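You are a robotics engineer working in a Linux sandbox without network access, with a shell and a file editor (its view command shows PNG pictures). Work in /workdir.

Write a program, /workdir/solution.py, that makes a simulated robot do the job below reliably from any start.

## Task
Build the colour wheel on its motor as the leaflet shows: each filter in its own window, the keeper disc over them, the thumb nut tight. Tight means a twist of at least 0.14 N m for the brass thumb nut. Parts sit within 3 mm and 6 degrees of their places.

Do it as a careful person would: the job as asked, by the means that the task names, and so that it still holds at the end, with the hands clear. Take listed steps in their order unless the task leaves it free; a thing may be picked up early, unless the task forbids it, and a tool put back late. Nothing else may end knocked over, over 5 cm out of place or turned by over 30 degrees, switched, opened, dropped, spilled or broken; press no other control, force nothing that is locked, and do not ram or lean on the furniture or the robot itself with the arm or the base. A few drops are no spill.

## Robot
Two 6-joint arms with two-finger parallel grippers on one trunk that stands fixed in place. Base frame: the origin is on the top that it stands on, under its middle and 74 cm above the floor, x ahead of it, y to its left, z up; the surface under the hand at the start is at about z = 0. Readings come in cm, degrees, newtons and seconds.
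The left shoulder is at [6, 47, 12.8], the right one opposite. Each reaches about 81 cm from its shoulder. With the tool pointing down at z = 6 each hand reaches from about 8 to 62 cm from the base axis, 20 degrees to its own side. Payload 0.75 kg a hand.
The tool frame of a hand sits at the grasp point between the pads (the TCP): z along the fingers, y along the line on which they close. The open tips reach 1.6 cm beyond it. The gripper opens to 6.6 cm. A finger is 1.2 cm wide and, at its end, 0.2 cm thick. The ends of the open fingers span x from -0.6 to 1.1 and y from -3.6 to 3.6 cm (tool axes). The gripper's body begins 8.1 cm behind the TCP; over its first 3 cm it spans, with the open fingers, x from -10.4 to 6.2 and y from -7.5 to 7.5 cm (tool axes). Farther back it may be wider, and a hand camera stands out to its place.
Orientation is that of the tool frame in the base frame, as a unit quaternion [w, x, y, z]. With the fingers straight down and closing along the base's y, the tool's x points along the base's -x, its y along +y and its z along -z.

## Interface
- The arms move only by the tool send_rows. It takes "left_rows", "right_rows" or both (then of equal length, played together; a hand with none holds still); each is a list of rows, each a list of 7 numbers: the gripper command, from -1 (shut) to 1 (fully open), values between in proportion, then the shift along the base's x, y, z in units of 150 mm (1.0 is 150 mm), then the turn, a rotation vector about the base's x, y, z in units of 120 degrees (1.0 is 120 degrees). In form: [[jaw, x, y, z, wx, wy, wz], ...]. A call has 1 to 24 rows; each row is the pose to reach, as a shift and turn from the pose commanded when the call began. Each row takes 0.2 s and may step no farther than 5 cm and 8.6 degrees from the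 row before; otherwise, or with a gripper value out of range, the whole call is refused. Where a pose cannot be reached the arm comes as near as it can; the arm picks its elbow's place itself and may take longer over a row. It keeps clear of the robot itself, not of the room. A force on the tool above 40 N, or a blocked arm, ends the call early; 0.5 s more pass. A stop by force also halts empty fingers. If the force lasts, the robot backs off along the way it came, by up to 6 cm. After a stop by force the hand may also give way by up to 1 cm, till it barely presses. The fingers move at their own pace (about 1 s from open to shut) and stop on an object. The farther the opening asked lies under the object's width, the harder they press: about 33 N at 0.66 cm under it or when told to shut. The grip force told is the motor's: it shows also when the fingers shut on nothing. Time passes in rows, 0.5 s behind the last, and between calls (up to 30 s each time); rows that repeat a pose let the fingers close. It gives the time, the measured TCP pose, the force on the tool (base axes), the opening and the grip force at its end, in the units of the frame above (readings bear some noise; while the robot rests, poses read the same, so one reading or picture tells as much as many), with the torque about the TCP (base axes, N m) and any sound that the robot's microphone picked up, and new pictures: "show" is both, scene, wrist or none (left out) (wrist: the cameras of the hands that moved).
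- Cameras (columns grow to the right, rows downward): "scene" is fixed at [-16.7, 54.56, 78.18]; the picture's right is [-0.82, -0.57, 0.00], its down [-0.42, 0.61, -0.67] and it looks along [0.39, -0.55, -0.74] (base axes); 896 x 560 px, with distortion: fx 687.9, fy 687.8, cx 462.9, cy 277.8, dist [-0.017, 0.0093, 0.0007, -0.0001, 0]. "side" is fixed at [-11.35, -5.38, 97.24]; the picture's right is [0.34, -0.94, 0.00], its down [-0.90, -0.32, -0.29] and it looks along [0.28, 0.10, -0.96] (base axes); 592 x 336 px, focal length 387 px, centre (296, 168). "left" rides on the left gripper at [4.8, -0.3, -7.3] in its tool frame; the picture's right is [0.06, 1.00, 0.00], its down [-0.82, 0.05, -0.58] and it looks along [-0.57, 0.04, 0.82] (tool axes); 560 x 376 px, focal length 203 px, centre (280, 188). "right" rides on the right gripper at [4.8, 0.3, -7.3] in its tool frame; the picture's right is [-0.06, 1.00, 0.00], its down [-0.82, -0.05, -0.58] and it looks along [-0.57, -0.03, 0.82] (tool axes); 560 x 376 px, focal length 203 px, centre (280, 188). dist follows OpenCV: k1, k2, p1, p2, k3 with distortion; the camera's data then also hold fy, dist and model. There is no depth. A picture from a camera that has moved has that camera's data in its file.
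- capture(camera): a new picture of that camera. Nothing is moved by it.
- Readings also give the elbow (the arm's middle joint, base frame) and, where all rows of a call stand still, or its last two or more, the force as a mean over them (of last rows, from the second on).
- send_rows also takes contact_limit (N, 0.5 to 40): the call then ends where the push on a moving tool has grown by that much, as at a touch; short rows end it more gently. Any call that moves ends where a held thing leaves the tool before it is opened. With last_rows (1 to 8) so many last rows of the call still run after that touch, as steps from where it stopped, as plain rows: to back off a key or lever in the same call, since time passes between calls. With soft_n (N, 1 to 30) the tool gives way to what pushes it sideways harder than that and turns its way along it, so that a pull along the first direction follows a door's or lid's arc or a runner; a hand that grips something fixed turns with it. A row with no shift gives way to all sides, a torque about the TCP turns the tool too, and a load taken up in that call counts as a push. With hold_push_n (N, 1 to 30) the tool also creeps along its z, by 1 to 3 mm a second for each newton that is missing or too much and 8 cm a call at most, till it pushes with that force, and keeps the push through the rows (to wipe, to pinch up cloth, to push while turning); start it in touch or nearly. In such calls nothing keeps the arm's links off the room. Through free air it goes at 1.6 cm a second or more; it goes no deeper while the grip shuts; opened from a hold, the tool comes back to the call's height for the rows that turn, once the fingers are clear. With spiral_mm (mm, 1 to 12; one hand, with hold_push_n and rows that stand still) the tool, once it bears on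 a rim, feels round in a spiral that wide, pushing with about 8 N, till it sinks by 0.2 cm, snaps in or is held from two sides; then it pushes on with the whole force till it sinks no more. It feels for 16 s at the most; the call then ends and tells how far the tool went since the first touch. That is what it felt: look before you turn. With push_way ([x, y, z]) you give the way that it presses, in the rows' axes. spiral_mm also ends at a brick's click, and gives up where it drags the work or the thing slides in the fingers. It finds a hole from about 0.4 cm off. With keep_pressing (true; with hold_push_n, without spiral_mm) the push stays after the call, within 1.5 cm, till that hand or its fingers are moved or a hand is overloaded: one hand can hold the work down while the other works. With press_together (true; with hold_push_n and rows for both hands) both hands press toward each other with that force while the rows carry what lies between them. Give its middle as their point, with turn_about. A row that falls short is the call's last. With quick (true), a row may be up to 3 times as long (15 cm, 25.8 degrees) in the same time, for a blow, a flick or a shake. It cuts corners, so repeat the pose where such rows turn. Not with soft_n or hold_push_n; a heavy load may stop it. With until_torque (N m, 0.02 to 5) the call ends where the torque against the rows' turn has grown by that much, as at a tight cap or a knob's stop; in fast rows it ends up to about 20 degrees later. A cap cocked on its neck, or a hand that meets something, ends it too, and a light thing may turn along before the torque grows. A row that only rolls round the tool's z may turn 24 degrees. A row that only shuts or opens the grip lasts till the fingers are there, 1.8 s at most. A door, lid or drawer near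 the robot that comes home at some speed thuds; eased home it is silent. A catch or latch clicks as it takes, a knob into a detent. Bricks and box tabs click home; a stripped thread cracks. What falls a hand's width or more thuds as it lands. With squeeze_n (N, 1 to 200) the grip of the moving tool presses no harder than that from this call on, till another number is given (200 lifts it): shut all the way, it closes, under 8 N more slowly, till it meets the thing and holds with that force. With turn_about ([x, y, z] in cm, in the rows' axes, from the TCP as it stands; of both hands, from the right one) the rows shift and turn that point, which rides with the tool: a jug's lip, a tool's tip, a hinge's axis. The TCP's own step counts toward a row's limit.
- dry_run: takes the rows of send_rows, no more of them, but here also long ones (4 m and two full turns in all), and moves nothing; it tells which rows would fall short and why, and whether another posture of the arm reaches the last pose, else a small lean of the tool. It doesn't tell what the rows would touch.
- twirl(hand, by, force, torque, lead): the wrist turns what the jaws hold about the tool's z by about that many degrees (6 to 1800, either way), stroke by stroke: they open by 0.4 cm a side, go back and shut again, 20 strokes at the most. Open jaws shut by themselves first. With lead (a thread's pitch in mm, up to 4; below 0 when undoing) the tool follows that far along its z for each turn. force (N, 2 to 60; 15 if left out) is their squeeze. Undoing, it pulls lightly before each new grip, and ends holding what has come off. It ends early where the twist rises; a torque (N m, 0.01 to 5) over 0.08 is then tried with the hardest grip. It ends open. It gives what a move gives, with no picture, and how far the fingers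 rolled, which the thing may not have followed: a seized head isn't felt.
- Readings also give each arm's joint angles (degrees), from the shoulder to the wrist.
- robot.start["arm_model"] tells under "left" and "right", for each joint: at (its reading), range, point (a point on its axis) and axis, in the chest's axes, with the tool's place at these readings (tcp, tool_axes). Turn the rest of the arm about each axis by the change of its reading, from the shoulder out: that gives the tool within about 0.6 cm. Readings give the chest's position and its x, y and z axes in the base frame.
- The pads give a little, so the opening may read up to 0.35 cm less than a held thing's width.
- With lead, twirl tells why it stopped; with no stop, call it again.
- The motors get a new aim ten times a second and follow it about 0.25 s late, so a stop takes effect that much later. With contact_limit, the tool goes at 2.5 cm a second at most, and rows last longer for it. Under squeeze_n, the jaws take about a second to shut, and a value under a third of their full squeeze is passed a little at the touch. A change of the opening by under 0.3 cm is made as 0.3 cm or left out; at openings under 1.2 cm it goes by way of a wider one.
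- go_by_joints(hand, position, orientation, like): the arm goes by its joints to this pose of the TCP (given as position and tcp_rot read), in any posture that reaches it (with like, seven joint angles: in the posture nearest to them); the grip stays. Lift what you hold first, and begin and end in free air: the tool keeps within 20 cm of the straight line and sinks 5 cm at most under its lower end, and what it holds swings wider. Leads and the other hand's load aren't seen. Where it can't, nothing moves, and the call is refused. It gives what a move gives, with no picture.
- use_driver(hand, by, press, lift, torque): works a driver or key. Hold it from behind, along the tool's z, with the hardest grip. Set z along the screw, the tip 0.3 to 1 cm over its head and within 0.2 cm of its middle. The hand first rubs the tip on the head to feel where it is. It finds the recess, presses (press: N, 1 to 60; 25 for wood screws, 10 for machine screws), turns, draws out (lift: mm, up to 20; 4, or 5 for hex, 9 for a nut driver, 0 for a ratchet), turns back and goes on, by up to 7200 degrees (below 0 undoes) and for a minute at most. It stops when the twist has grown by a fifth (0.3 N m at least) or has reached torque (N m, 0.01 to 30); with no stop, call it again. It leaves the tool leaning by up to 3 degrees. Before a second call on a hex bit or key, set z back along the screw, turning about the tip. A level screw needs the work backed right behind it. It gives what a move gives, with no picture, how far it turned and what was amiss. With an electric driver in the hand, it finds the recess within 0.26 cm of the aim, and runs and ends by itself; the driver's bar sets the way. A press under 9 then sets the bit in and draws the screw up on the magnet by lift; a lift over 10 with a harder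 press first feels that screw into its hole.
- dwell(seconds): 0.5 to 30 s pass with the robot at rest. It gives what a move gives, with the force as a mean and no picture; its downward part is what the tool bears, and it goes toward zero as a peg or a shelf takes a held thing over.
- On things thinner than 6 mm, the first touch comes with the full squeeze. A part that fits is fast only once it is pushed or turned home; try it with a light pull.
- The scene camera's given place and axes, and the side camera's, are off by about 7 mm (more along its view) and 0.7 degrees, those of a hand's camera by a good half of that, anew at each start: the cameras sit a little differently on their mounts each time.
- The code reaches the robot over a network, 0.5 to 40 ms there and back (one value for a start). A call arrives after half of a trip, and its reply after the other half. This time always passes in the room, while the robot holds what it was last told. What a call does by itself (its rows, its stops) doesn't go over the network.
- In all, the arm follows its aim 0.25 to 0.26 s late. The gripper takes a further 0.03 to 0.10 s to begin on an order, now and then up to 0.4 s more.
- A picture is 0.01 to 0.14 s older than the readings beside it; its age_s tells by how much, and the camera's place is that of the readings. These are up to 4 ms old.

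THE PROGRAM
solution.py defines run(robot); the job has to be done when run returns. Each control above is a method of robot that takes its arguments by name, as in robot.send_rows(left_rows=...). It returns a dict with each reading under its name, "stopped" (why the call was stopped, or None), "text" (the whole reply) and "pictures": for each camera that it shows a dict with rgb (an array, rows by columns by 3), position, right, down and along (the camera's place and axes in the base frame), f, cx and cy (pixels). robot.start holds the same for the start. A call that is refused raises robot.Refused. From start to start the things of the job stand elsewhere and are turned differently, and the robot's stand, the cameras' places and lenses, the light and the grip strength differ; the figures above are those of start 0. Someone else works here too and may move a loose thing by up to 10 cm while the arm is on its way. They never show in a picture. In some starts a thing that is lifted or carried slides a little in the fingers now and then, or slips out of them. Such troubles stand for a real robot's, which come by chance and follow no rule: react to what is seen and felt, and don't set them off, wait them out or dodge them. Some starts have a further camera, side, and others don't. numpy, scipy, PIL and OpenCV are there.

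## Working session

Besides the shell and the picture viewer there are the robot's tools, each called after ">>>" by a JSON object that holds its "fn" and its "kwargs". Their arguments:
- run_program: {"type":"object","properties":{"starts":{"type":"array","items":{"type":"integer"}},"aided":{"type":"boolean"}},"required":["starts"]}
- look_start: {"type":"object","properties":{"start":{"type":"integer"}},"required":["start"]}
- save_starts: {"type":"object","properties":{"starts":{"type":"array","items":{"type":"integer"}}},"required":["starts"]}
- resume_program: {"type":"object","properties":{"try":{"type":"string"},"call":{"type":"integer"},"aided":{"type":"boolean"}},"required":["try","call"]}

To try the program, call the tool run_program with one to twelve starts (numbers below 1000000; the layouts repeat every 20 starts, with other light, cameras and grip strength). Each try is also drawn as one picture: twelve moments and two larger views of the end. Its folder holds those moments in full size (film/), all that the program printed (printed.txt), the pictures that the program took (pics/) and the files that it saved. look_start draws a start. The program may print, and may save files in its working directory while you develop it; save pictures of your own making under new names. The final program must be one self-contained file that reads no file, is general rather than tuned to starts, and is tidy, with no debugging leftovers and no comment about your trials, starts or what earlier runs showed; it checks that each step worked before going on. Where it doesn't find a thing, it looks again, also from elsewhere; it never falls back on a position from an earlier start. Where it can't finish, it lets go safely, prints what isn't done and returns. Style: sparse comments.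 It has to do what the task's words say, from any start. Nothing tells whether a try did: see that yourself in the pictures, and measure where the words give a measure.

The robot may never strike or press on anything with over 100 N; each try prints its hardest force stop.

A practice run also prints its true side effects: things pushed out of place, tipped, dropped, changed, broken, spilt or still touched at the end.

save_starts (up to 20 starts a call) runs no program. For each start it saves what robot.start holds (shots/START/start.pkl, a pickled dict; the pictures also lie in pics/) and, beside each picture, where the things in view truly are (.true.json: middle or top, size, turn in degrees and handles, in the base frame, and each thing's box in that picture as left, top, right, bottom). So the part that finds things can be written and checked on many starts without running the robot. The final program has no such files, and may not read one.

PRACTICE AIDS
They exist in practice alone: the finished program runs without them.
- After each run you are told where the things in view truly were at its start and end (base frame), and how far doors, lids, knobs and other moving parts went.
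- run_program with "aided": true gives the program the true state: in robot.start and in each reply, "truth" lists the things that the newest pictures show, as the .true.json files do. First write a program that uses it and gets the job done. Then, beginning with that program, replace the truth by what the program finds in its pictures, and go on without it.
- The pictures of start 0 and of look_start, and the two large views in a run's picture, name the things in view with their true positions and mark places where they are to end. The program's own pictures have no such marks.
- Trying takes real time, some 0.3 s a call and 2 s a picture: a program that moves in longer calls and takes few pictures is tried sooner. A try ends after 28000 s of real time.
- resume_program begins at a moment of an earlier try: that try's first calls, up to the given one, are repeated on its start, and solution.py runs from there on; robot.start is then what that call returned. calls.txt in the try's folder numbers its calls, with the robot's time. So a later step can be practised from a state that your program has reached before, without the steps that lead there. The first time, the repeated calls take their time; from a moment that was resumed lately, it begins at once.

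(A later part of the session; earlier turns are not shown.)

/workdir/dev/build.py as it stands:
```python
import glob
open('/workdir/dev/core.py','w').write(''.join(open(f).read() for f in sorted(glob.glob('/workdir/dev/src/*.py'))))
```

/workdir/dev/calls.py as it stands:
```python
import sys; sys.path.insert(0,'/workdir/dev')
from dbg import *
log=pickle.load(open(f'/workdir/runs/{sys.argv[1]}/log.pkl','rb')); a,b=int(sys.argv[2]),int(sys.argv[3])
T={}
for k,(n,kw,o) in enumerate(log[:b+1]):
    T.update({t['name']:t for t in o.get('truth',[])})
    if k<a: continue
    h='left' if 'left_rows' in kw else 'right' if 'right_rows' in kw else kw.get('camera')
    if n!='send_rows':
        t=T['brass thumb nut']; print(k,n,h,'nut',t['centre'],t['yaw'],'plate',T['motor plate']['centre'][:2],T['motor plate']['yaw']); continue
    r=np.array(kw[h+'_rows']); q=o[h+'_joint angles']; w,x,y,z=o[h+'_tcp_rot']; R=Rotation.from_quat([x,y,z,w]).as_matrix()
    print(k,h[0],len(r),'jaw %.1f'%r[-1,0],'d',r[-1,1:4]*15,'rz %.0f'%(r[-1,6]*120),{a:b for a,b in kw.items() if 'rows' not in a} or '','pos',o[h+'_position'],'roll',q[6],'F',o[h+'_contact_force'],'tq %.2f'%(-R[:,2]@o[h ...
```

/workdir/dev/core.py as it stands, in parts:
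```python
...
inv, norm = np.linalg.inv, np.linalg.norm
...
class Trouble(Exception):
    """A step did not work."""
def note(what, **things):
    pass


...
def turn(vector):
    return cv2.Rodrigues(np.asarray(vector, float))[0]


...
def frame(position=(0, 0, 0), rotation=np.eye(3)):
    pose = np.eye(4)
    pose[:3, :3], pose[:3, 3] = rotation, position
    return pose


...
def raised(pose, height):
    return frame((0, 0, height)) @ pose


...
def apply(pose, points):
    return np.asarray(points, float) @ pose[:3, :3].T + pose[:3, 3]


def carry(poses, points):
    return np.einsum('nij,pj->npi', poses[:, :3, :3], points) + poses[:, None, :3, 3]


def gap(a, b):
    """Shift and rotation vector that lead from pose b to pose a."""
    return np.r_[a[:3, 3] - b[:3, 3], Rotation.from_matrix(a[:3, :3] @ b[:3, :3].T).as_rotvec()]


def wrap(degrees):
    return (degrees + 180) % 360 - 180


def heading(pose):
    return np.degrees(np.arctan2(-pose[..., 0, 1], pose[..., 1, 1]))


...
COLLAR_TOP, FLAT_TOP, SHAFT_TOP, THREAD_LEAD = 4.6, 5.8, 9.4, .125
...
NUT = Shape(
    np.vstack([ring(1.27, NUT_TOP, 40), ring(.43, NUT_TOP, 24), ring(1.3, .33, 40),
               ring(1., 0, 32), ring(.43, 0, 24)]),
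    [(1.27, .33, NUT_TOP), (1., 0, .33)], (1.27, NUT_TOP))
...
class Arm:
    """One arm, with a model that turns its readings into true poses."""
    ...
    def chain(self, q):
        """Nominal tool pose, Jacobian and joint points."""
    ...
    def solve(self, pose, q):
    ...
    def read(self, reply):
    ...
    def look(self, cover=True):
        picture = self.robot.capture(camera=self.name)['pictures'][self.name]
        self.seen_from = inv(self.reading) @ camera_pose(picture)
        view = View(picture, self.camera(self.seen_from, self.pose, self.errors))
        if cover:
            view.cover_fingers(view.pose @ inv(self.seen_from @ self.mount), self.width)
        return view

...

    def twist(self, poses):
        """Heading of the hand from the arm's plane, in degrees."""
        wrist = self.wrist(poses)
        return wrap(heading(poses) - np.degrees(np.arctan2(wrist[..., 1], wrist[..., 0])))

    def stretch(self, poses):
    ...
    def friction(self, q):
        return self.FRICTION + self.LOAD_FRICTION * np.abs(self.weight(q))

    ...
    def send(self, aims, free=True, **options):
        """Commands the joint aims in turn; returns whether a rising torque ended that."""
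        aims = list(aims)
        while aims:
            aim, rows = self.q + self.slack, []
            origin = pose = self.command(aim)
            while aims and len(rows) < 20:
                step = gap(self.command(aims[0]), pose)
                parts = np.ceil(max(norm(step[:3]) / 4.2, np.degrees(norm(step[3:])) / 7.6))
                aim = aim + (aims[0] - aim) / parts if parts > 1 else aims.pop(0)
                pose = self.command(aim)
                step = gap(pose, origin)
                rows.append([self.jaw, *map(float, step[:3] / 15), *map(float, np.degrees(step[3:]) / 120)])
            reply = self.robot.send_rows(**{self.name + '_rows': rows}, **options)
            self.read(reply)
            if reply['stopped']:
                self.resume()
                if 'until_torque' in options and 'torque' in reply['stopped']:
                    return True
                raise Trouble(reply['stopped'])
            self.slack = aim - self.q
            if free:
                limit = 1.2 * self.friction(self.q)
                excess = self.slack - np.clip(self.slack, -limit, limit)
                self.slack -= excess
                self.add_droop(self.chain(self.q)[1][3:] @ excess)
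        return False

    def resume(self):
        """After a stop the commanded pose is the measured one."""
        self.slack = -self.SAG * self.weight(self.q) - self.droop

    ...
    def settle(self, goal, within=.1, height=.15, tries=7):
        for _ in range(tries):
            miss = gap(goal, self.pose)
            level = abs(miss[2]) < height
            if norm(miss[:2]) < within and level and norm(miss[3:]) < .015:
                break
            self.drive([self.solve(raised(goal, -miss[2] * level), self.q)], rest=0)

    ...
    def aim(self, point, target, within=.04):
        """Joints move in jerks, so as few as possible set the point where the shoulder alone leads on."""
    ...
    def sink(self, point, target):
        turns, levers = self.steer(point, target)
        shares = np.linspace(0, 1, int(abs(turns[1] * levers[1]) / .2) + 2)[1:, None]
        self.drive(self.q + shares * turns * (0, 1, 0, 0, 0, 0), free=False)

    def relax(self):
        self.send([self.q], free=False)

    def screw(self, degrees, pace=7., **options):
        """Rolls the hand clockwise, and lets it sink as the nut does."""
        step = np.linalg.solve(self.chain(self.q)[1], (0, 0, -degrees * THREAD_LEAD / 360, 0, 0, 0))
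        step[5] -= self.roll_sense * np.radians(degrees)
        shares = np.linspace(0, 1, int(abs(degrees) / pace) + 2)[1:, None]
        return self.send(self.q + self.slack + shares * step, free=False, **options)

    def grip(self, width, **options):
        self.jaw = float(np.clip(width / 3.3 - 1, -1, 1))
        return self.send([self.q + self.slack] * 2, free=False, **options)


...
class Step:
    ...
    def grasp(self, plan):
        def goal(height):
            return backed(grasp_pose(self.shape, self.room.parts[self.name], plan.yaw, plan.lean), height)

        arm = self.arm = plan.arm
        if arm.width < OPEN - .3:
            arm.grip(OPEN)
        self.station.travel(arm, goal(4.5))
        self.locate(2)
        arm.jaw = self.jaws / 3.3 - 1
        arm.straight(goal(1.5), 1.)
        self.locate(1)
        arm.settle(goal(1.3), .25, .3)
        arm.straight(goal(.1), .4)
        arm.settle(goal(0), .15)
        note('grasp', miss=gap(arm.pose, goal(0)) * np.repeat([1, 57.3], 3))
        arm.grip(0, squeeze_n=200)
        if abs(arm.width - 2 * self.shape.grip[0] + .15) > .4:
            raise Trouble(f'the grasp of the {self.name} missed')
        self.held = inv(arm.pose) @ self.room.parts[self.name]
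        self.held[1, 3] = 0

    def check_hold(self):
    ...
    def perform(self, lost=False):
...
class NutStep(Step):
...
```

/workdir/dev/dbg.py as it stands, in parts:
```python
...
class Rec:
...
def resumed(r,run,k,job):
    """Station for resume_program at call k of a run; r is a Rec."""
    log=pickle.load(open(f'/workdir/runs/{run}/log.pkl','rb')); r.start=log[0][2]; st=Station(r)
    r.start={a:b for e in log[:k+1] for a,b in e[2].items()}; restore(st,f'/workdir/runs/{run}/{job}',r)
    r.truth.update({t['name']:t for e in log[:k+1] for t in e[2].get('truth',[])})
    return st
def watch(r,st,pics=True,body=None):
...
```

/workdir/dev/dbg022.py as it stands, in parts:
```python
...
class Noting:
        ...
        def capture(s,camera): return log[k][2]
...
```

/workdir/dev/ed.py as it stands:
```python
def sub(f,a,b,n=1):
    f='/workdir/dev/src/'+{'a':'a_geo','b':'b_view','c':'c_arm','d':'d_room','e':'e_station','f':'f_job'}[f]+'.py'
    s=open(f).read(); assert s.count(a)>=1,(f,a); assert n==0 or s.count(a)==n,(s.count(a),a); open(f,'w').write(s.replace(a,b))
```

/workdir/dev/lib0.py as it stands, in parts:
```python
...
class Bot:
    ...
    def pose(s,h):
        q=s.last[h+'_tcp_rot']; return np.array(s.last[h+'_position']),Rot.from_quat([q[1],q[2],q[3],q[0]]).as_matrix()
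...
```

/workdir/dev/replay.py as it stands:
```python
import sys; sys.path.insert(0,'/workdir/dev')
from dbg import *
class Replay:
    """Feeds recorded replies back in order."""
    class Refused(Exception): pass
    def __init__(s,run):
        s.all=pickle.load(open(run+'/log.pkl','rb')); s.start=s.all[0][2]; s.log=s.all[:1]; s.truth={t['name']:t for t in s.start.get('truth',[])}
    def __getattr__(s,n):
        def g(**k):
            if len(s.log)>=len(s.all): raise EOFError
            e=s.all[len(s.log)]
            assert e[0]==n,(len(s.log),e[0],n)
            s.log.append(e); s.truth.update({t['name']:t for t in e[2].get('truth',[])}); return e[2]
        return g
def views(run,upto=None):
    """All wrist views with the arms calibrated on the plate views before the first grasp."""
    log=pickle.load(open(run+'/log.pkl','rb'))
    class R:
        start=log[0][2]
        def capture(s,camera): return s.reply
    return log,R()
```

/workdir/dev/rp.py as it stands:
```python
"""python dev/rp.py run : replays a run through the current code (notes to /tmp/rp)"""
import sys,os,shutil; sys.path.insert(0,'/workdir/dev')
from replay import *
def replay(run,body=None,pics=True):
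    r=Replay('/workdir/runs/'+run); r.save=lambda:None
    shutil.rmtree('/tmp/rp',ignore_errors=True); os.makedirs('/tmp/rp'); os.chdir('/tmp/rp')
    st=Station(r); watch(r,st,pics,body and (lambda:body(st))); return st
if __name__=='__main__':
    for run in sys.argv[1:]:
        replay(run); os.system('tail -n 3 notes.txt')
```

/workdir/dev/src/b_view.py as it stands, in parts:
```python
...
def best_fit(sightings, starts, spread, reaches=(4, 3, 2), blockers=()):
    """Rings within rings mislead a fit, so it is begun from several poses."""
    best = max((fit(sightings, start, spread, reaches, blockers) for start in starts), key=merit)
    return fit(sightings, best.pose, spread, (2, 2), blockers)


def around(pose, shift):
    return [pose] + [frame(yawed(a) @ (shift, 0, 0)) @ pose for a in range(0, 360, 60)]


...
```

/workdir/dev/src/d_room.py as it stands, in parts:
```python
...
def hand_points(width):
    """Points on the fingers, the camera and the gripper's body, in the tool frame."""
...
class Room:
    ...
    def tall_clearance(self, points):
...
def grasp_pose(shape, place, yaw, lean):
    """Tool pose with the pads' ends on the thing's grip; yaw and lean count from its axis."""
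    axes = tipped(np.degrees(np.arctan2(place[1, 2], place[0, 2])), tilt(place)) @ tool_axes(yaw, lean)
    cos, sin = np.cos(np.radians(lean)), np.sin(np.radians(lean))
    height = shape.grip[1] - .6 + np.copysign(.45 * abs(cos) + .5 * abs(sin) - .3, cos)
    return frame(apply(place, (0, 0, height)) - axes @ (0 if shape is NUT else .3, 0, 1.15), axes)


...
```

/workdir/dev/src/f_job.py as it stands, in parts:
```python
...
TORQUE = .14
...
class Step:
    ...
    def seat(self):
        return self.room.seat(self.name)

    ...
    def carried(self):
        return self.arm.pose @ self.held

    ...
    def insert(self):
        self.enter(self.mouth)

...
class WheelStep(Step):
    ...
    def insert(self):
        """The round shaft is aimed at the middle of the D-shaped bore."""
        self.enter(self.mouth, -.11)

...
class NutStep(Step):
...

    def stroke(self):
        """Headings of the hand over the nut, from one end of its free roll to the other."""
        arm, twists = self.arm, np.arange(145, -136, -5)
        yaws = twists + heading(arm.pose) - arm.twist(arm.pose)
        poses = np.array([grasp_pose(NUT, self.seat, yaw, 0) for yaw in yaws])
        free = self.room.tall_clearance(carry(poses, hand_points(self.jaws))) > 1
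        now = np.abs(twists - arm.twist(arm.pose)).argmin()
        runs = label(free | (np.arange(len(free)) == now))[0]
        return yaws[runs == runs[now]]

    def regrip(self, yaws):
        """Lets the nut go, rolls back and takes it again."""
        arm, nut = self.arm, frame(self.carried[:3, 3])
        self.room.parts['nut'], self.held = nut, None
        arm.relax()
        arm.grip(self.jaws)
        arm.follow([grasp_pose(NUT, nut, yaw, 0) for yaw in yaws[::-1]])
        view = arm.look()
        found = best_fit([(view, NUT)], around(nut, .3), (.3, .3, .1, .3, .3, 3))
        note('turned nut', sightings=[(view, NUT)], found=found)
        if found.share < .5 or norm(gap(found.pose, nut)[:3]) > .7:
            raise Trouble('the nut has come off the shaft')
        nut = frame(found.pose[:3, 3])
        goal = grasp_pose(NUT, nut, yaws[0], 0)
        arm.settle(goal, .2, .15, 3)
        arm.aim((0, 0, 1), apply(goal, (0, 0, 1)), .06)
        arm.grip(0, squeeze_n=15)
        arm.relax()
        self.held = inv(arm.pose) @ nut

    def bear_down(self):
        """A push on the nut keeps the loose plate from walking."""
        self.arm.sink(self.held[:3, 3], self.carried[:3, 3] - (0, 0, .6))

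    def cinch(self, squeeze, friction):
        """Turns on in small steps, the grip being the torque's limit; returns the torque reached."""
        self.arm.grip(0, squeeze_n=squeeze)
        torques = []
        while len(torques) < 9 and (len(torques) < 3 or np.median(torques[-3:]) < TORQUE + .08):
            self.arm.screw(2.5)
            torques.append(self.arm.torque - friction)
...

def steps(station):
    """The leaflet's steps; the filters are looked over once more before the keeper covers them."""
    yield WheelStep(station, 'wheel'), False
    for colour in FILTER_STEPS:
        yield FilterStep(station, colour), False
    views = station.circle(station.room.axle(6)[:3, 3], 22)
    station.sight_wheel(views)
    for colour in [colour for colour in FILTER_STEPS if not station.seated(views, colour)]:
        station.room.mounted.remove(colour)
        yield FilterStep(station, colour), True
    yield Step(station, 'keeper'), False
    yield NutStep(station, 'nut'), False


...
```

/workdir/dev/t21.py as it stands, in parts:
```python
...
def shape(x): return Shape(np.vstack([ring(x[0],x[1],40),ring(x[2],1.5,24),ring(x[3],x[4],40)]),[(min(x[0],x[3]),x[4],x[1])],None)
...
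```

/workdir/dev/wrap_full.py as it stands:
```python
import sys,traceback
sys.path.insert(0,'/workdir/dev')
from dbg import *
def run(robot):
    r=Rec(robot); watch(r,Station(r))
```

```bash
cd /workdir; python - <<'E'
import sys; sys.path.insert(0,'/workdir/dev')
from ed import sub
s=open('/workdir/dev/src/f_job.py').read()
a=s.index('    def stroke(self):'); b=s.index('def steps(station):')
new='''    def stroke(self):
        """Twists of the hand at the two ends of its free roll over the nut."""
        arm, twists = self.arm, np.arange(145, -136, -5)
        poses = np.array([grasp_pose(NUT, self.seat, yaw, 0) for yaw in twists + arm.bearing(arm.pose)])
        free = self.room.tall_clearance(carry(poses, hand_points(self.jaws))) > 1
        now = np.abs(twists - arm.twist(arm.pose)).argmin()
        runs = label(free | (np.arange(len(free)) == now))[0]
        return twists[runs == runs[now]][[0, -1]]

    def whereabouts(self):
        """The fingers may have crept down the nut, which itself sinks by less than a pitch in a stroke."""
        x, y, z = self.carried[:3, 3]
        return frame((x, y, max(z, self.room.parts['nut'][2, 3] - THREAD_LEAD)))

    def regrip(self, twist):
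        """Lets the nut go, rolls back to that twist and takes it again."""
        arm, nut = self.arm, self.whereabouts()
        self.room.parts['nut'], self.held = nut, None
        arm.relax()
        arm.grip(self.jaws)
        arm.roll(arm.twist(arm.pose) - twist)
        view = arm.look()
        found = best_fit([(view, NUT)], around(nut, .3), (.3, .3, .1, .3, .3, 3))
        note('turned nut', sightings=[(view, NUT)], found=found, expected=nut[:3, 3])
        if found.share < .5 or norm(gap(found.pose, nut)[:3]) > .7:
            raise Trouble('the nut is not where it was left')
        nut = self.room.parts['nut'] = frame(found.pose[:3, 3])
        goal = raised(grasp_pose(NUT, nut, heading(arm.pose), 0), .2)
        for _ in range(3):
            arm.settle(goal, .2, .15, 3)
            arm.aim((0, 0, 1), apply(goal, (0, 0, 1)), .06)
            if abs(gap(goal, arm.pose)[2]) < .2:
                break
        note('regrip', miss=gap(arm.pose, goal)[:3])
        arm.grip(0, squeeze_n=24)
        if abs(arm.width - 2 * NUT.grip[0] + .15) > .4:
            raise Trouble('the grasp of the nut missed')
        arm.relax()
        self.held = inv(arm.pose) @ nut

    def bear_down(self):
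        """A push on the nut keeps the loose plate from walking."""
        self.arm.sink(self.held[:3, 3], self.carried[:3, 3] - (0, 0, .5))

    def cinch(self, friction):
        """Turns on in small steps; returns the torque reached, less the wrist's friction."""
        torques = []
        while len(torques) < 10 and (len(torques) < 3 or np.median(torques[-3:]) < TORQUE + .08):
            self.arm.roll(2.5, THREAD_LEAD)
            torques.append(self.arm.torque - friction)
        note('cinch', torques=torques, friction=friction)
        return np.median(torques[-3:])

    def finish(self):
        """Runs the nut down stroke by stroke, and tightens it."""
        arm, (first, last), frictions = self.arm, self.stroke(), []
        for _ in range(12 + 2400 // max(first - last, 60)):
            self.bear_down()
            stopped = arm.roll(arm.twist(arm.pose) - last, THREAD_LEAD, until_torque=.1)
            height, tips = self.whereabouts()[2, 3] - self.seat[2, 3], apply(arm.pose, (0, 0, 1.6))[2] - self.seat[2, 3]
            note('stroke', stopped=stopped, torque=arm.torque, height=height, tips=tips, crept=height - self.carried[2, 3] + self.seat[2, 3])
            if not stopped:
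                frictions.append(arm.torque)
            elif height < .3 < tips:
                self.bear_down()
                self.tight = self.cinch(np.clip(np.median(frictions or [.1]), .04, .15)) > TORQUE + .05
                if self.tight:
                    return
            self.regrip(first)
        raise Trouble('the nut does not get tight')


'''
open('/workdir/dev/src/f_job.py','w').write(s[:a]+new+s[b:])
sub('c','''    def screw(self, degrees, pace=7., **options):
        """Rolls the hand clockwise, and lets it sink as the nut does."""
        step = np.linalg.solve(self.chain(self.q)[1], (0, 0, -degrees * THREAD_LEAD / 360, 0, 0, 0))
        step[5] -= self.roll_sense * np.radians(degrees)
        shares = np.linspace(0, 1, int(abs(degrees) / pace) + 2)[1:, None]
''','''    def roll(self, degrees, lead=0., **options):
        """Rolls the hand clockwise, and lets it sink by the lead in each turn."""
        step = np.linalg.solve(self.chain(self.q)[1], (0, 0, -degrees * lead / 360, 0, 0, 0))
        step[5] -= self.roll_sense * np.radians(degrees)
        shares = np.linspace(0, 1, int(abs(degrees) / 7.2) + 2)[1:, None]
''')
sub('c','''    def twist(self, poses):
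        """Heading of the hand from the arm's plane, in degrees."""
        wrist = self.wrist(poses)
        return wrap(heading(poses) - np.degrees(np.arctan2(wrist[..., 1], wrist[..., 0])))
''','''    def bearing(self, poses):
        wrist = self.wrist(poses)
        return np.degrees(np.arctan2(wrist[..., 1], wrist[..., 0]))

    def twist(self, poses):
        """Heading of the hand from the arm's plane, in degrees."""
        return wrap(heading(poses) - self.bearing(poses))
''')
sub('c','''            if reply['stopped']:
                self.resume()
                if 'until_torque' in options and 'torque' in reply['stopped']:
                    return True
                raise Trouble(reply['stopped'])
''','''            if reply['stopped'] or np.abs(aim - self.q).max() > .12:
                self.resume()
                if 'until_torque' in options and 'torque' in (reply['stopped'] or ''):
                    return True
                raise Trouble(reply['stopped'] or f'the {self.name} arm falls short of its aim')
''')
E
python dev/build.py; cat > /tmp/lag.py <<'E'
import sys; sys.path.insert(0,'/workdir/dev')
from rp import *
L=[]
old=Arm.send
def send(s,aims,free=True,**o):
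    aims=list(aims); r=old(s,aims,free,**o)
    if not r: L.append((np.degrees(np.abs(aims[-1]-s.q).max()),free,len(s.robot.log)))
    return r
Arm.send=send
replay(sys.argv[1],pics=False); print(sorted(L)[-6:],len(L))
E
(python /tmp/lag.py 023_start48 2>&1 | tail -n 3); grep -n "plan nut" runs/023_start{49,50,45}/notes.txt | cut -c1-100
```

```text
calls 442 cpu 53
[(np.float64(1.338013236954751), True, 429), (np.float64(1.3817639071347432), True, 432), (np.float64(1.4497308758555185), False, 276), (np.float64(1.472646127673752), False, 398), (np.float64(1.5029868333207166), True, 333), (np.float64(1.6382405304880292), True, 326)] 307
runs/023_start49/notes.txt:254:[439] plan nut: cost=0.0 yaw=45.0 lean=0.0 arm=right spots=1.0
runs/023_start49/notes.txt:260:[455] plan nut: cost=0.54 yaw=247.5 lean=0.0 arm=left spots=0.0
runs/023_start49/notes.txt:278:[527] plan nut: cost=0.54 yaw=300.0 lean=0.0 arm=left spots=0.0
runs/023_start50/notes.txt:220:[309] plan nut: cost=0.54 yaw=315.0 lean=0.0 arm=left spots=0.0
runs/023_start45/notes.txt:228:[375] plan nut: cost=0.77 yaw=37.5 lean=0.0 arm=right spots=0.0
```

```bash
cd /workdir; cat > solution.py <<'E'
import sys,traceback
sys.path.insert(0,'/workdir/dev')
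from dbg import *
def run(robot):
    r=Rec(robot); st=resumed(r,'023_start49',455,'job455.pkl')
    class N(NutStep):
        def release(s,place):
            if s.tight:
                arm=s.arm
                def show(tag):
                    r.capture(camera=arm.name); r.capture(camera='scene'); T=r.truth
                    print(tag,'roll %.1f'%np.degrees(arm.q[5]),'tq %.2f'%arm.torque,'nut',T['brass thumb nut']['yaw'],T['brass thumb nut']['centre'][2],'plate',T['motor plate']['yaw'],T['motor plate']['centre'][:2],'wheel',T['filter wheel']['yaw'],[e[2].get('sound') for e in r.log[-6:] if e[2].get('sound')])
                show('tight'); arm.grip(0,squeeze_n=200)
                for i in range(12):
                    arm.roll(2.5); arm.roll(2.5); show(i)
            NutStep.release(s,place)
    watch(r,st,body=lambda:N(st,'nut').perform())
E
```

```text
(no output)
```

>>> {"fn": "resume_program", "kwargs": {"try": "023_start49", "call": 455, "aided": true}}

```text
start 49: the program ran to its end; ended at 863 s after 207 calls; force stops 0; side effects: none; picture: runs/024_start49/film.png
truly, at the start (base frame, cm): filter wheel middle [22.2, 36.2, 1.0], turned -176.0 degrees; red filter middle [16.5, -30.5, 0.9], turned -109.0 degrees; green filter middle [46.4, -5.6, 0.9], turned -14.0 degrees; blue filter middle [35.2, -24.0, 0.9], turned 154.0 degrees; yellow filter middle [26.2, 17.4, 0.9], turned -14.0 degrees; purple filter middle [13.9, -3.7, 0.9], turned -14.0 degrees; orange filter middle [47.2, 11.1, 0.9], turned 6.0 degrees; teal filter middle [47.5, -14.9, 0.9], turned 105.0 degrees; pink filter middle [34.7, -13.9, 0.9], turned -67.0 degrees; keeper disc middle [39.8, 28.3, 0.7], turned 18.0 degrees; brass thumb nut middle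 [29.8, -21.8, 0.8], turned 66.0 degrees; motor plate middle [31.0, 5.0, 4.7], turned -90.0 degrees; colour wheel leaflet middle [66.6, 2.8, 13.3], turned -82.0 degrees
truly, at the end (base frame, cm): filter wheel middle [31.1, 4.9, 5.6], turned -91.0 degrees; red filter middle [26.8, 1.4, 5.6], turned -61.0 degrees; green filter middle [30.0, -0.6, 5.6], turned -15.0 degrees; blue filter middle [33.8, 0.0, 5.6], turned -152.0 degrees; yellow filter middle [36.3, 2.9, 5.6], turned -22.0 degrees; purple filter middle [36.3, 6.7, 5.6], turned -51.0 degrees; orange filter middle [33.9, 9.7, 5.6], turned 28.0 degrees; teal filter middle [30.2, 10.4, 5.6], turned 148.0 degrees; pink filter middle [26.9, 8.5, 5.6], turned -46.0 degrees; keeper disc middle [31.1, 4.9, 7.3], turned -23.0 degrees; brass thumb nut middle [31.1, 4.9, 8.7], turned 150.0 degrees; motor plate middle [31.1, 4.9, 4.7], turned -91.0 degrees; colour wheel leaflet middle [66.6, 2.8, 13.3], turned -82.0 degrees
   STOP 145 send_rows stopped in row 19 (left hand): the torque grew by the amount asked; the commanded pose is now the measured one
tight roll 9.0 tq 0.30 nut 154.0 8.7 plate -90.0 [31.0, 5.0] wheel -90.0 []
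0 roll 5.0 tq 0.54 nut 151.0 8.7 plate -90.0 [31.0, 5.0] wheel -90.0 []
1 roll 0.2 tq 0.60 nut 151.0 8.7 plate -90.0 [31.0, 5.0] wheel -90.0 []
2 roll -4.7 tq 0.67 nut 151.0 8.7 plate -90.0 [31.0, 5.0] wheel -91.0 []
3 roll -10.2 tq 0.53 nut 151.0 8.7 plate -90.0 [31.0, 5.0] wheel -91.0 []
4 roll -15.9 tq 0.39 nut 150.0 8.7 plate -91.0 [31.1, 4.9] wheel -91.0 []
5 roll -22.3 tq 0.16 nut 150.0 8.7 plate -91.0 [31.1, 4.9] wheel -91.0 []
6 roll -27.4 tq 0.23 nut 150.0 8.7 plate -91.0 [31.1, 4.9] wheel -91.0 []
7 roll -31.9 tq 0.30 nut 150.0 8.7 plate -91.0 [31.1, 4.9] wheel -91.0 []
8 roll -37.8 tq 0.09 nut 150.0 8.7 plate -91.0 [31.1, 4.9] wheel -91.0 []
9 roll -42.5 tq 0.14 nut 150.0 8.7 plate -91.0 [31.1, 4.9] wheel -91.0 []
10 roll -46.4 tq 0.34 nut 150.0 8.7 plate -91.0 [31.1, 4.9] wheel -91.0 []
11 roll -51.1 tq 0.39 nut 150.0 8.7 plate -91.0 [31.1, 4.9] wheel -91.0 []
calls 208 cpu 3
```

```bash
cd /workdir; grep -E "stroke|turned|regrip|cinch|check" runs/024_start49/notes.txt | cut -c1-200
```

```text
[34] stroke: stopped=0.0 torque=0.05 height=0.69 tips=1.23 crept=0.0
[39] turned nut: share 0.80 n 66 at [30.58  5.47  9.41] yaw 0.0 tilt 0.4 expected=[30.51  5.46  8.69] TRUE [30.61  5.37  9.4 ] yaw 100 tilt 0
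[47] regrip: miss=[-0.01  0.06  0.13]
[52] stroke: stopped=0.0 torque=0.01 height=0.53 tips=1.37 crept=0.1
[57] turned nut: share 0.74 n 62 at [30.58  5.42  9.29] yaw 0.0 tilt 0.4 expected=[30.65  5.4   8.53] TRUE [30.61  5.37  9.3 ] yaw -171 tilt 0
[58] regrip: miss=[0.02 0.04 0.13]
[63] stroke: stopped=0.0 torque=0.02 height=0.41 tips=0.51 crept=0.82
[68] turned nut: share 0.73 n 61 at [30.62  5.44  9.23] yaw -0.0 tilt 0.3 expected=[30.4   5.47  8.41] TRUE [30.61  5.37  9.2 ] yaw -80 tilt 0
[70] regrip: miss=[-0.01 -0.06  0.  ]
[75] stroke: stopped=0.0 torque=0.07 height=0.36 tips=0.51 crept=0.65
[80] turned nut: share 0.70 n 58 at [30.62  5.44  9.14] yaw 0.0 tilt 0.4 expected=[30.45  5.49  8.36] TRUE [30.61  5.37  9.2 ] yaw 10 tilt 0
[87] regrip: miss=[ 0.01  0.06 -0.03]
[92] stroke: stopped=0.0 torque=0.05 height=0.26 tips=1.01 crept=0.04
[97] turned nut: share 0.79 n 66 at [30.6   5.44  9.01] yaw 0.0 tilt 0.4 expected=[30.58  5.43  8.26] TRUE [30.61  5.37  9.1 ] yaw 98 tilt 0
[101] regrip: miss=[-0.    0.03 -0.11]
[106] stroke: stopped=0.0 torque=0.0 height=0.14 tips=0.51 crept=0.38
[111] turned nut: share 0.73 n 61 at [30.62  5.4   8.92] yaw 0.0 tilt 0.3 expected=[30.46  5.48  8.14] TRUE [30.61  5.37  9.  ] yaw -171 tilt 0
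[114] regrip: miss=[-0.01 -0.06 -0.02]
[119] stroke: stopped=0.0 torque=0.04 height=0.05 tips=0.81 crept=0.06
[124] turned nut: share 0.77 n 64 at [30.6   5.44  8.82] yaw 0.0 tilt 0.3 expected=[30.55  5.44  8.05] TRUE [30.61  5.37  8.9 ] yaw -81 tilt 0
[125] regrip: miss=[ 0.06 -0.01  0.06]
[130] stroke: stopped=0.0 torque=0.05 height=-0.05 tips=0.39 crept=0.13
[135] turned nut: share 0.75 n 62 at [30.63  5.44  8.71] yaw 0.0 tilt 0.4 expected=[30.57  5.42  7.95] TRUE [30.61  5.37  8.8 ] yaw 9 tilt 0
[141] regrip: miss=[-0.02  0.05  0.  ]
[145] stroke: stopped=1.0 torque=-0.18 height=-0.11 tips=0.72 crept=0.0
[152] cinch: torques=[0.08 0.14 0.18 0.19 0.23 0.26] friction=0.04
[207] check nut: share 0.66 n 55 at [30.73  5.29  8.79] yaw -0.2 tilt 2.0 off=[ 0.03 -0.07  0.04] TRUE [30.61  5.37  8.7 ] yaw -119 tilt 0
```

```bash
cd /workdir; python dev/calls.py 024_start49 57 146 | grep -E "jaw -1|capture" | sed -E 's/\{[^}]*\}//' | cut -c1-170 | sed -n '1,16p;23,30p;37,60p'
```

```text
57 capture left nut [31.0, 5.0, 9.3] 99.0 plate [31.0, 5.0] -90.0
59 l 2 jaw -1.0 d [0. 0. 0.] rz 0  pos [30.72, 4.91, 11.17] roll 146.4 F [3.1, -3.8, 0.7] tq -0.05 w 2.34 18.9 
60 l 1 jaw -1.0 d [-0.02 -0.06  0.03] rz 0  pos [30.72, 4.91, 11.17] roll 146.4 F [1.3, -2.6, -0.8] tq -0.01 w 2.34 19.4 
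61 l 4 jaw -1.0 d [-0.01  0.02 -1.19] rz 0  pos [30.71, 4.86, 11.15] roll 146.4 F [-1.9, 3.0, 9.7] tq -0.01 w 2.34 18.6 
62 l 20 jaw -1.0 d [-0.01 -0.01 -0.03] rz -143  pos [30.73, 5.1, 10.28] roll 3.2 F [-0.4, 1.6, 4.5] tq 0.02 w 2.34 18.3 
63 l 19 jaw -1.0 d [ 0.    0.01 -0.07] rz -136  pos [30.78, 5.07, 10.24] roll -133.8 F [-5.8, 10.0, -0.1] tq 0.02 w 2.34 17.8 
64 l 1 jaw -1.0 d [0.1  0.12 0.34] rz 1  pos [30.79, 5.06, 10.25] roll -134.3 F [3.2, -3.9, 3.6] tq -0.01 w 2.34 18.0 
68 capture left nut [31.0, 5.0, 9.2] -170.0 plate [31.0, 5.0] -90.0
71 l 2 jaw -1.0 d [0. 0. 0.] rz 0  pos [30.74, 4.93, 11.0] roll 146.9 F [-0.9, 0.8, 0.0] tq -0.01 w 2.37 19.6 
72 l 1 jaw -1.0 d [-0.13 -0.17  0.02] rz 0  pos [30.74, 4.93, 11.0] roll 147.2 F [-2.1, 3.1, 0.2] tq 0.00 w 2.37 19.4 
73 l 4 jaw -1.0 d [-0.02  0.03 -1.2 ] rz 0  pos [30.74, 4.85, 10.97] roll 147.3 F [-4.9, 9.5, 6.0] tq 0.00 w 2.34 19.0 
74 l 20 jaw -1.0 d [-0.   -0.01 -0.03] rz -140  pos [30.75, 5.07, 10.27] roll 7.3 F [0.5, 1.0, 4.5] tq 0.03 w 2.34 18.2 
75 l 20 jaw -1.0 d [ 0.    0.01 -0.07] rz -140  pos [30.79, 5.06, 10.23] roll -134.1 F [-2.0, 4.8, 2.7] tq 0.07 w 2.34 17.6 
76 l 1 jaw -1.0 d [0.1  0.08 0.52] rz 1  pos [30.8, 5.04, 10.24] roll -134.4 F [4.7, -7.1, 6.2] tq -0.02 w 2.34 17.9 
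80 capture left nut [31.0, 5.0, 9.2] -80.0 plate [31.0, 5.0] -90.0
88 l 2 jaw -1.0 d [0. 0. 0.] rz 0  pos [30.76, 5.11, 10.88] roll 146.4 F [0.0, -0.6, 0.5] tq 0.01 w 2.34 20.6 
102 l 2 jaw -1.0 d [0. 0. 0.] rz 0  pos [30.73, 4.94, 10.72] roll 146.6 F [-2.1, 3.4, -0.3] tq -0.05 w 2.37 17.7 
103 l 1 jaw -1.0 d [-0.01 -0.09  0.12] rz 0  pos [30.73, 4.94, 10.72] roll 146.6 F [-4.2, 7.3, -2.2] tq -0.02 w 2.37 17.9 
104 l 4 jaw -1.0 d [-0.02  0.03 -1.19] rz -0  pos [30.72, 4.9, 10.71] roll 146.7 F [-5.8, 10.6, 4.7] tq -0.01 w 2.34 17.5 
105 l 20 jaw -1.0 d [-0.01 -0.01 -0.03] rz -144  pos [30.78, 5.02, 10.27] roll 3.1 F [2.6, -2.8, 8.5] tq 0.02 w 2.34 17.4 
106 l 19 jaw -1.0 d [ 0.    0.01 -0.07] rz -136  pos [30.79, 5.02, 10.23] roll -134.2 F [-6.9, 11.8, 2.0] tq 0.00 w 2.34 17.6 
107 l 1 jaw -1.0 d [0.09 0.04 0.79] rz 0  pos [30.81, 5.02, 10.24] roll -134.8 F [1.7, -2.4, -0.5] tq -0.01 w 2.34 17.7 
111 capture left nut [31.0, 5.0, 9.0] 99.0 plate [31.0, 5.0] -90.0
115 l 2 jaw -1.0 d [0. 0. 0.] rz 0  pos [30.77, 5.01, 10.71] roll 146.2 F [1.1, -2.4, 0.3] tq -0.02 w 2.34 19.3 
126 l 2 jaw -1.0 d [0. 0. 0.] rz 0  pos [30.78, 5.13, 10.35] roll 146.9 F [-1.4, 1.4, 1.3] tq -0.02 w 2.43 19.4 
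127 l 1 jaw -1.0 d [ 0.1  -0.05  0.68] rz 0  pos [30.78, 5.13, 10.35] roll 146.9 F [1.5, -3.2, -2.4] tq -0.00 w 2.43 19.7 
128 l 4 jaw -1.0 d [-0.02  0.04 -1.19] rz -0  pos [30.79, 5.08, 10.24] roll 146.9 F [-6.0, 9.3, 6.4] tq -0.00 w 2.34 18.9 
129 l 20 jaw -1.0 d [-0.   -0.01 -0.03] rz -144  pos [30.81, 4.97, 10.19] roll 3.0 F [2.4, -3.7, 11.4] tq 0.00 w 2.34 19.0 
130 l 19 jaw -1.0 d [ 0.    0.01 -0.07] rz -137  pos [30.71, 5.05, 10.11] roll -134.0 F [-7.9, 11.3, 3.5] tq 0.05 w 2.34 19.5 
131 l 1 jaw -1.0 d [-0.03 -0.13  1.04] rz 0  pos [30.73, 5.05, 10.13] roll -134.4 F [-4.8, 6.9, -3.5] tq 0.05 w 2.34 18.5 
135 capture left nut [31.0, 5.0, 8.8] -81.0 plate [31.0, 5.0] -90.0
142 l 2 jaw -1.0 d [0. 0. 0.] rz 0  pos [30.77, 5.05, 10.5] roll 146.4 F [-5.6, 9.5, 0.6] tq -0.02 w 2.34 19.0 
143 l 1 jaw -1.0 d [0.08 0.18 0.28] rz 0  pos [30.78, 5.05, 10.5] roll 146.4 F [3.6, -6.9, 2.8] tq -0.02 w 2.34 19.3 
144 l 4 jaw -1.0 d [-0.02  0.04 -1.19] rz -0  pos [30.77, 5.04, 10.49] roll 146.4 F [-3.7, 4.2, 7.9] tq -0.01 w 2.34 19.5 
145 l 20 jaw -1.0 d [-0.   -0.01 -0.03] rz -143  pos [30.84, 5.01, 10.42] roll 20.2 F [1.0, -0.2, -0.6] tq -0.18 w 2.34 18.9 STOP
146 l 4 jaw -1.0 d [ 0.17 -0.49  0.  ] rz 0  pos [30.85, 5.0, 10.42] roll 20.7 F [-3.7, 6.6, 1.9] tq -0.21 w 2.34 19.7 
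```

```bash
cd /workdir; python - <<'E'
import sys; sys.path.insert(0,'/workdir/dev')
from ed import sub
sub('f','''        arm.grip(0, squeeze_n=200)
        if abs(arm.width - 2 * self.shape.grip[0] + .15) > .4:
            raise Trouble(f'the grasp of the {self.name} missed')
        self.held = inv(arm.pose) @ self.room.parts[self.name]
        self.held[1, 3] = 0
''','''        self.close()
        self.held[1, 3] = 0

    def close(self):
        self.arm.grip(0)
        if abs(self.arm.width - 2 * self.shape.grip[0] + .15) > .4:
            raise Trouble(f'the grasp of the {self.name} missed')
        self.held = inv(self.arm.pose) @ self.room.parts[self.name]
''')
sub('f','''        nut = self.room.parts['nut'] = frame(found.pose[:3, 3])
        goal = raised(grasp_pose(NUT, nut, heading(arm.pose), 0), .2)
''','''        self.room.parts['nut'] = frame(found.pose[:3, 3])
        goal = raised(grasp_pose(NUT, self.room.parts['nut'], heading(arm.pose), 0), .2)
''')
sub('f','''        arm.grip(0, squeeze_n=24)
        if abs(arm.width - 2 * NUT.grip[0] + .15) > .4:
            raise Trouble('the grasp of the nut missed')
        arm.relax()
        self.held = inv(arm.pose) @ nut
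''','''        self.close()
        arm.relax()
''')
sub('f','''        torques = []
        while len(torques) < 10 and (len(torques) < 3 or np.median(torques[-3:]) < TORQUE + .08):
            self.arm.roll(2.5, THREAD_LEAD)
            torques.append(self.arm.torque - friction)
        note('cinch', torques=torques, friction=friction)
        return np.median(torques[-3:])
''','''        torques = [0.]
        while len(torques) < 13 and np.mean(torques[-2:]) < 2 * TORQUE:
            self.arm.roll(2, THREAD_LEAD)
            torques.append(self.arm.torque - friction)
        note('cinch', torques=torques, friction=friction)
        return np.mean(torques[-2:])
''')
sub('f','''.04, .15)) > TORQUE + .05''','''.04, .15)) > TORQUE + .1''')
sub('f','''            height, tips = self.whereabouts()[2, 3] - self.seat[2, 3], apply(arm.pose, (0, 0, 1.6))[2] - self.seat[2, 3]
''','''            height = self.whereabouts()[2, 3] - self.seat[2, 3]
            tips = apply(arm.pose, (0, 0, 1.6))[2] - self.seat[2, 3]
''')
sub('c','''    def grip(self, width, **options):
        self.jaw = float(np.clip(width / 3.3 - 1, -1, 1))
        return self.send([self.q + self.slack] * 2, free=False, **options)
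''','''    def grip(self, width):
        self.jaw = float(np.clip(width / 3.3 - 1, -1, 1))
        self.send([self.q + self.slack] * 2, free=False)
''')
E
python dev/build.py; cp dev/wrap_full.py solution.py; python -c "
import sys; sys.path.insert(0,'dev'); import core"
```

```text
(no output)
```

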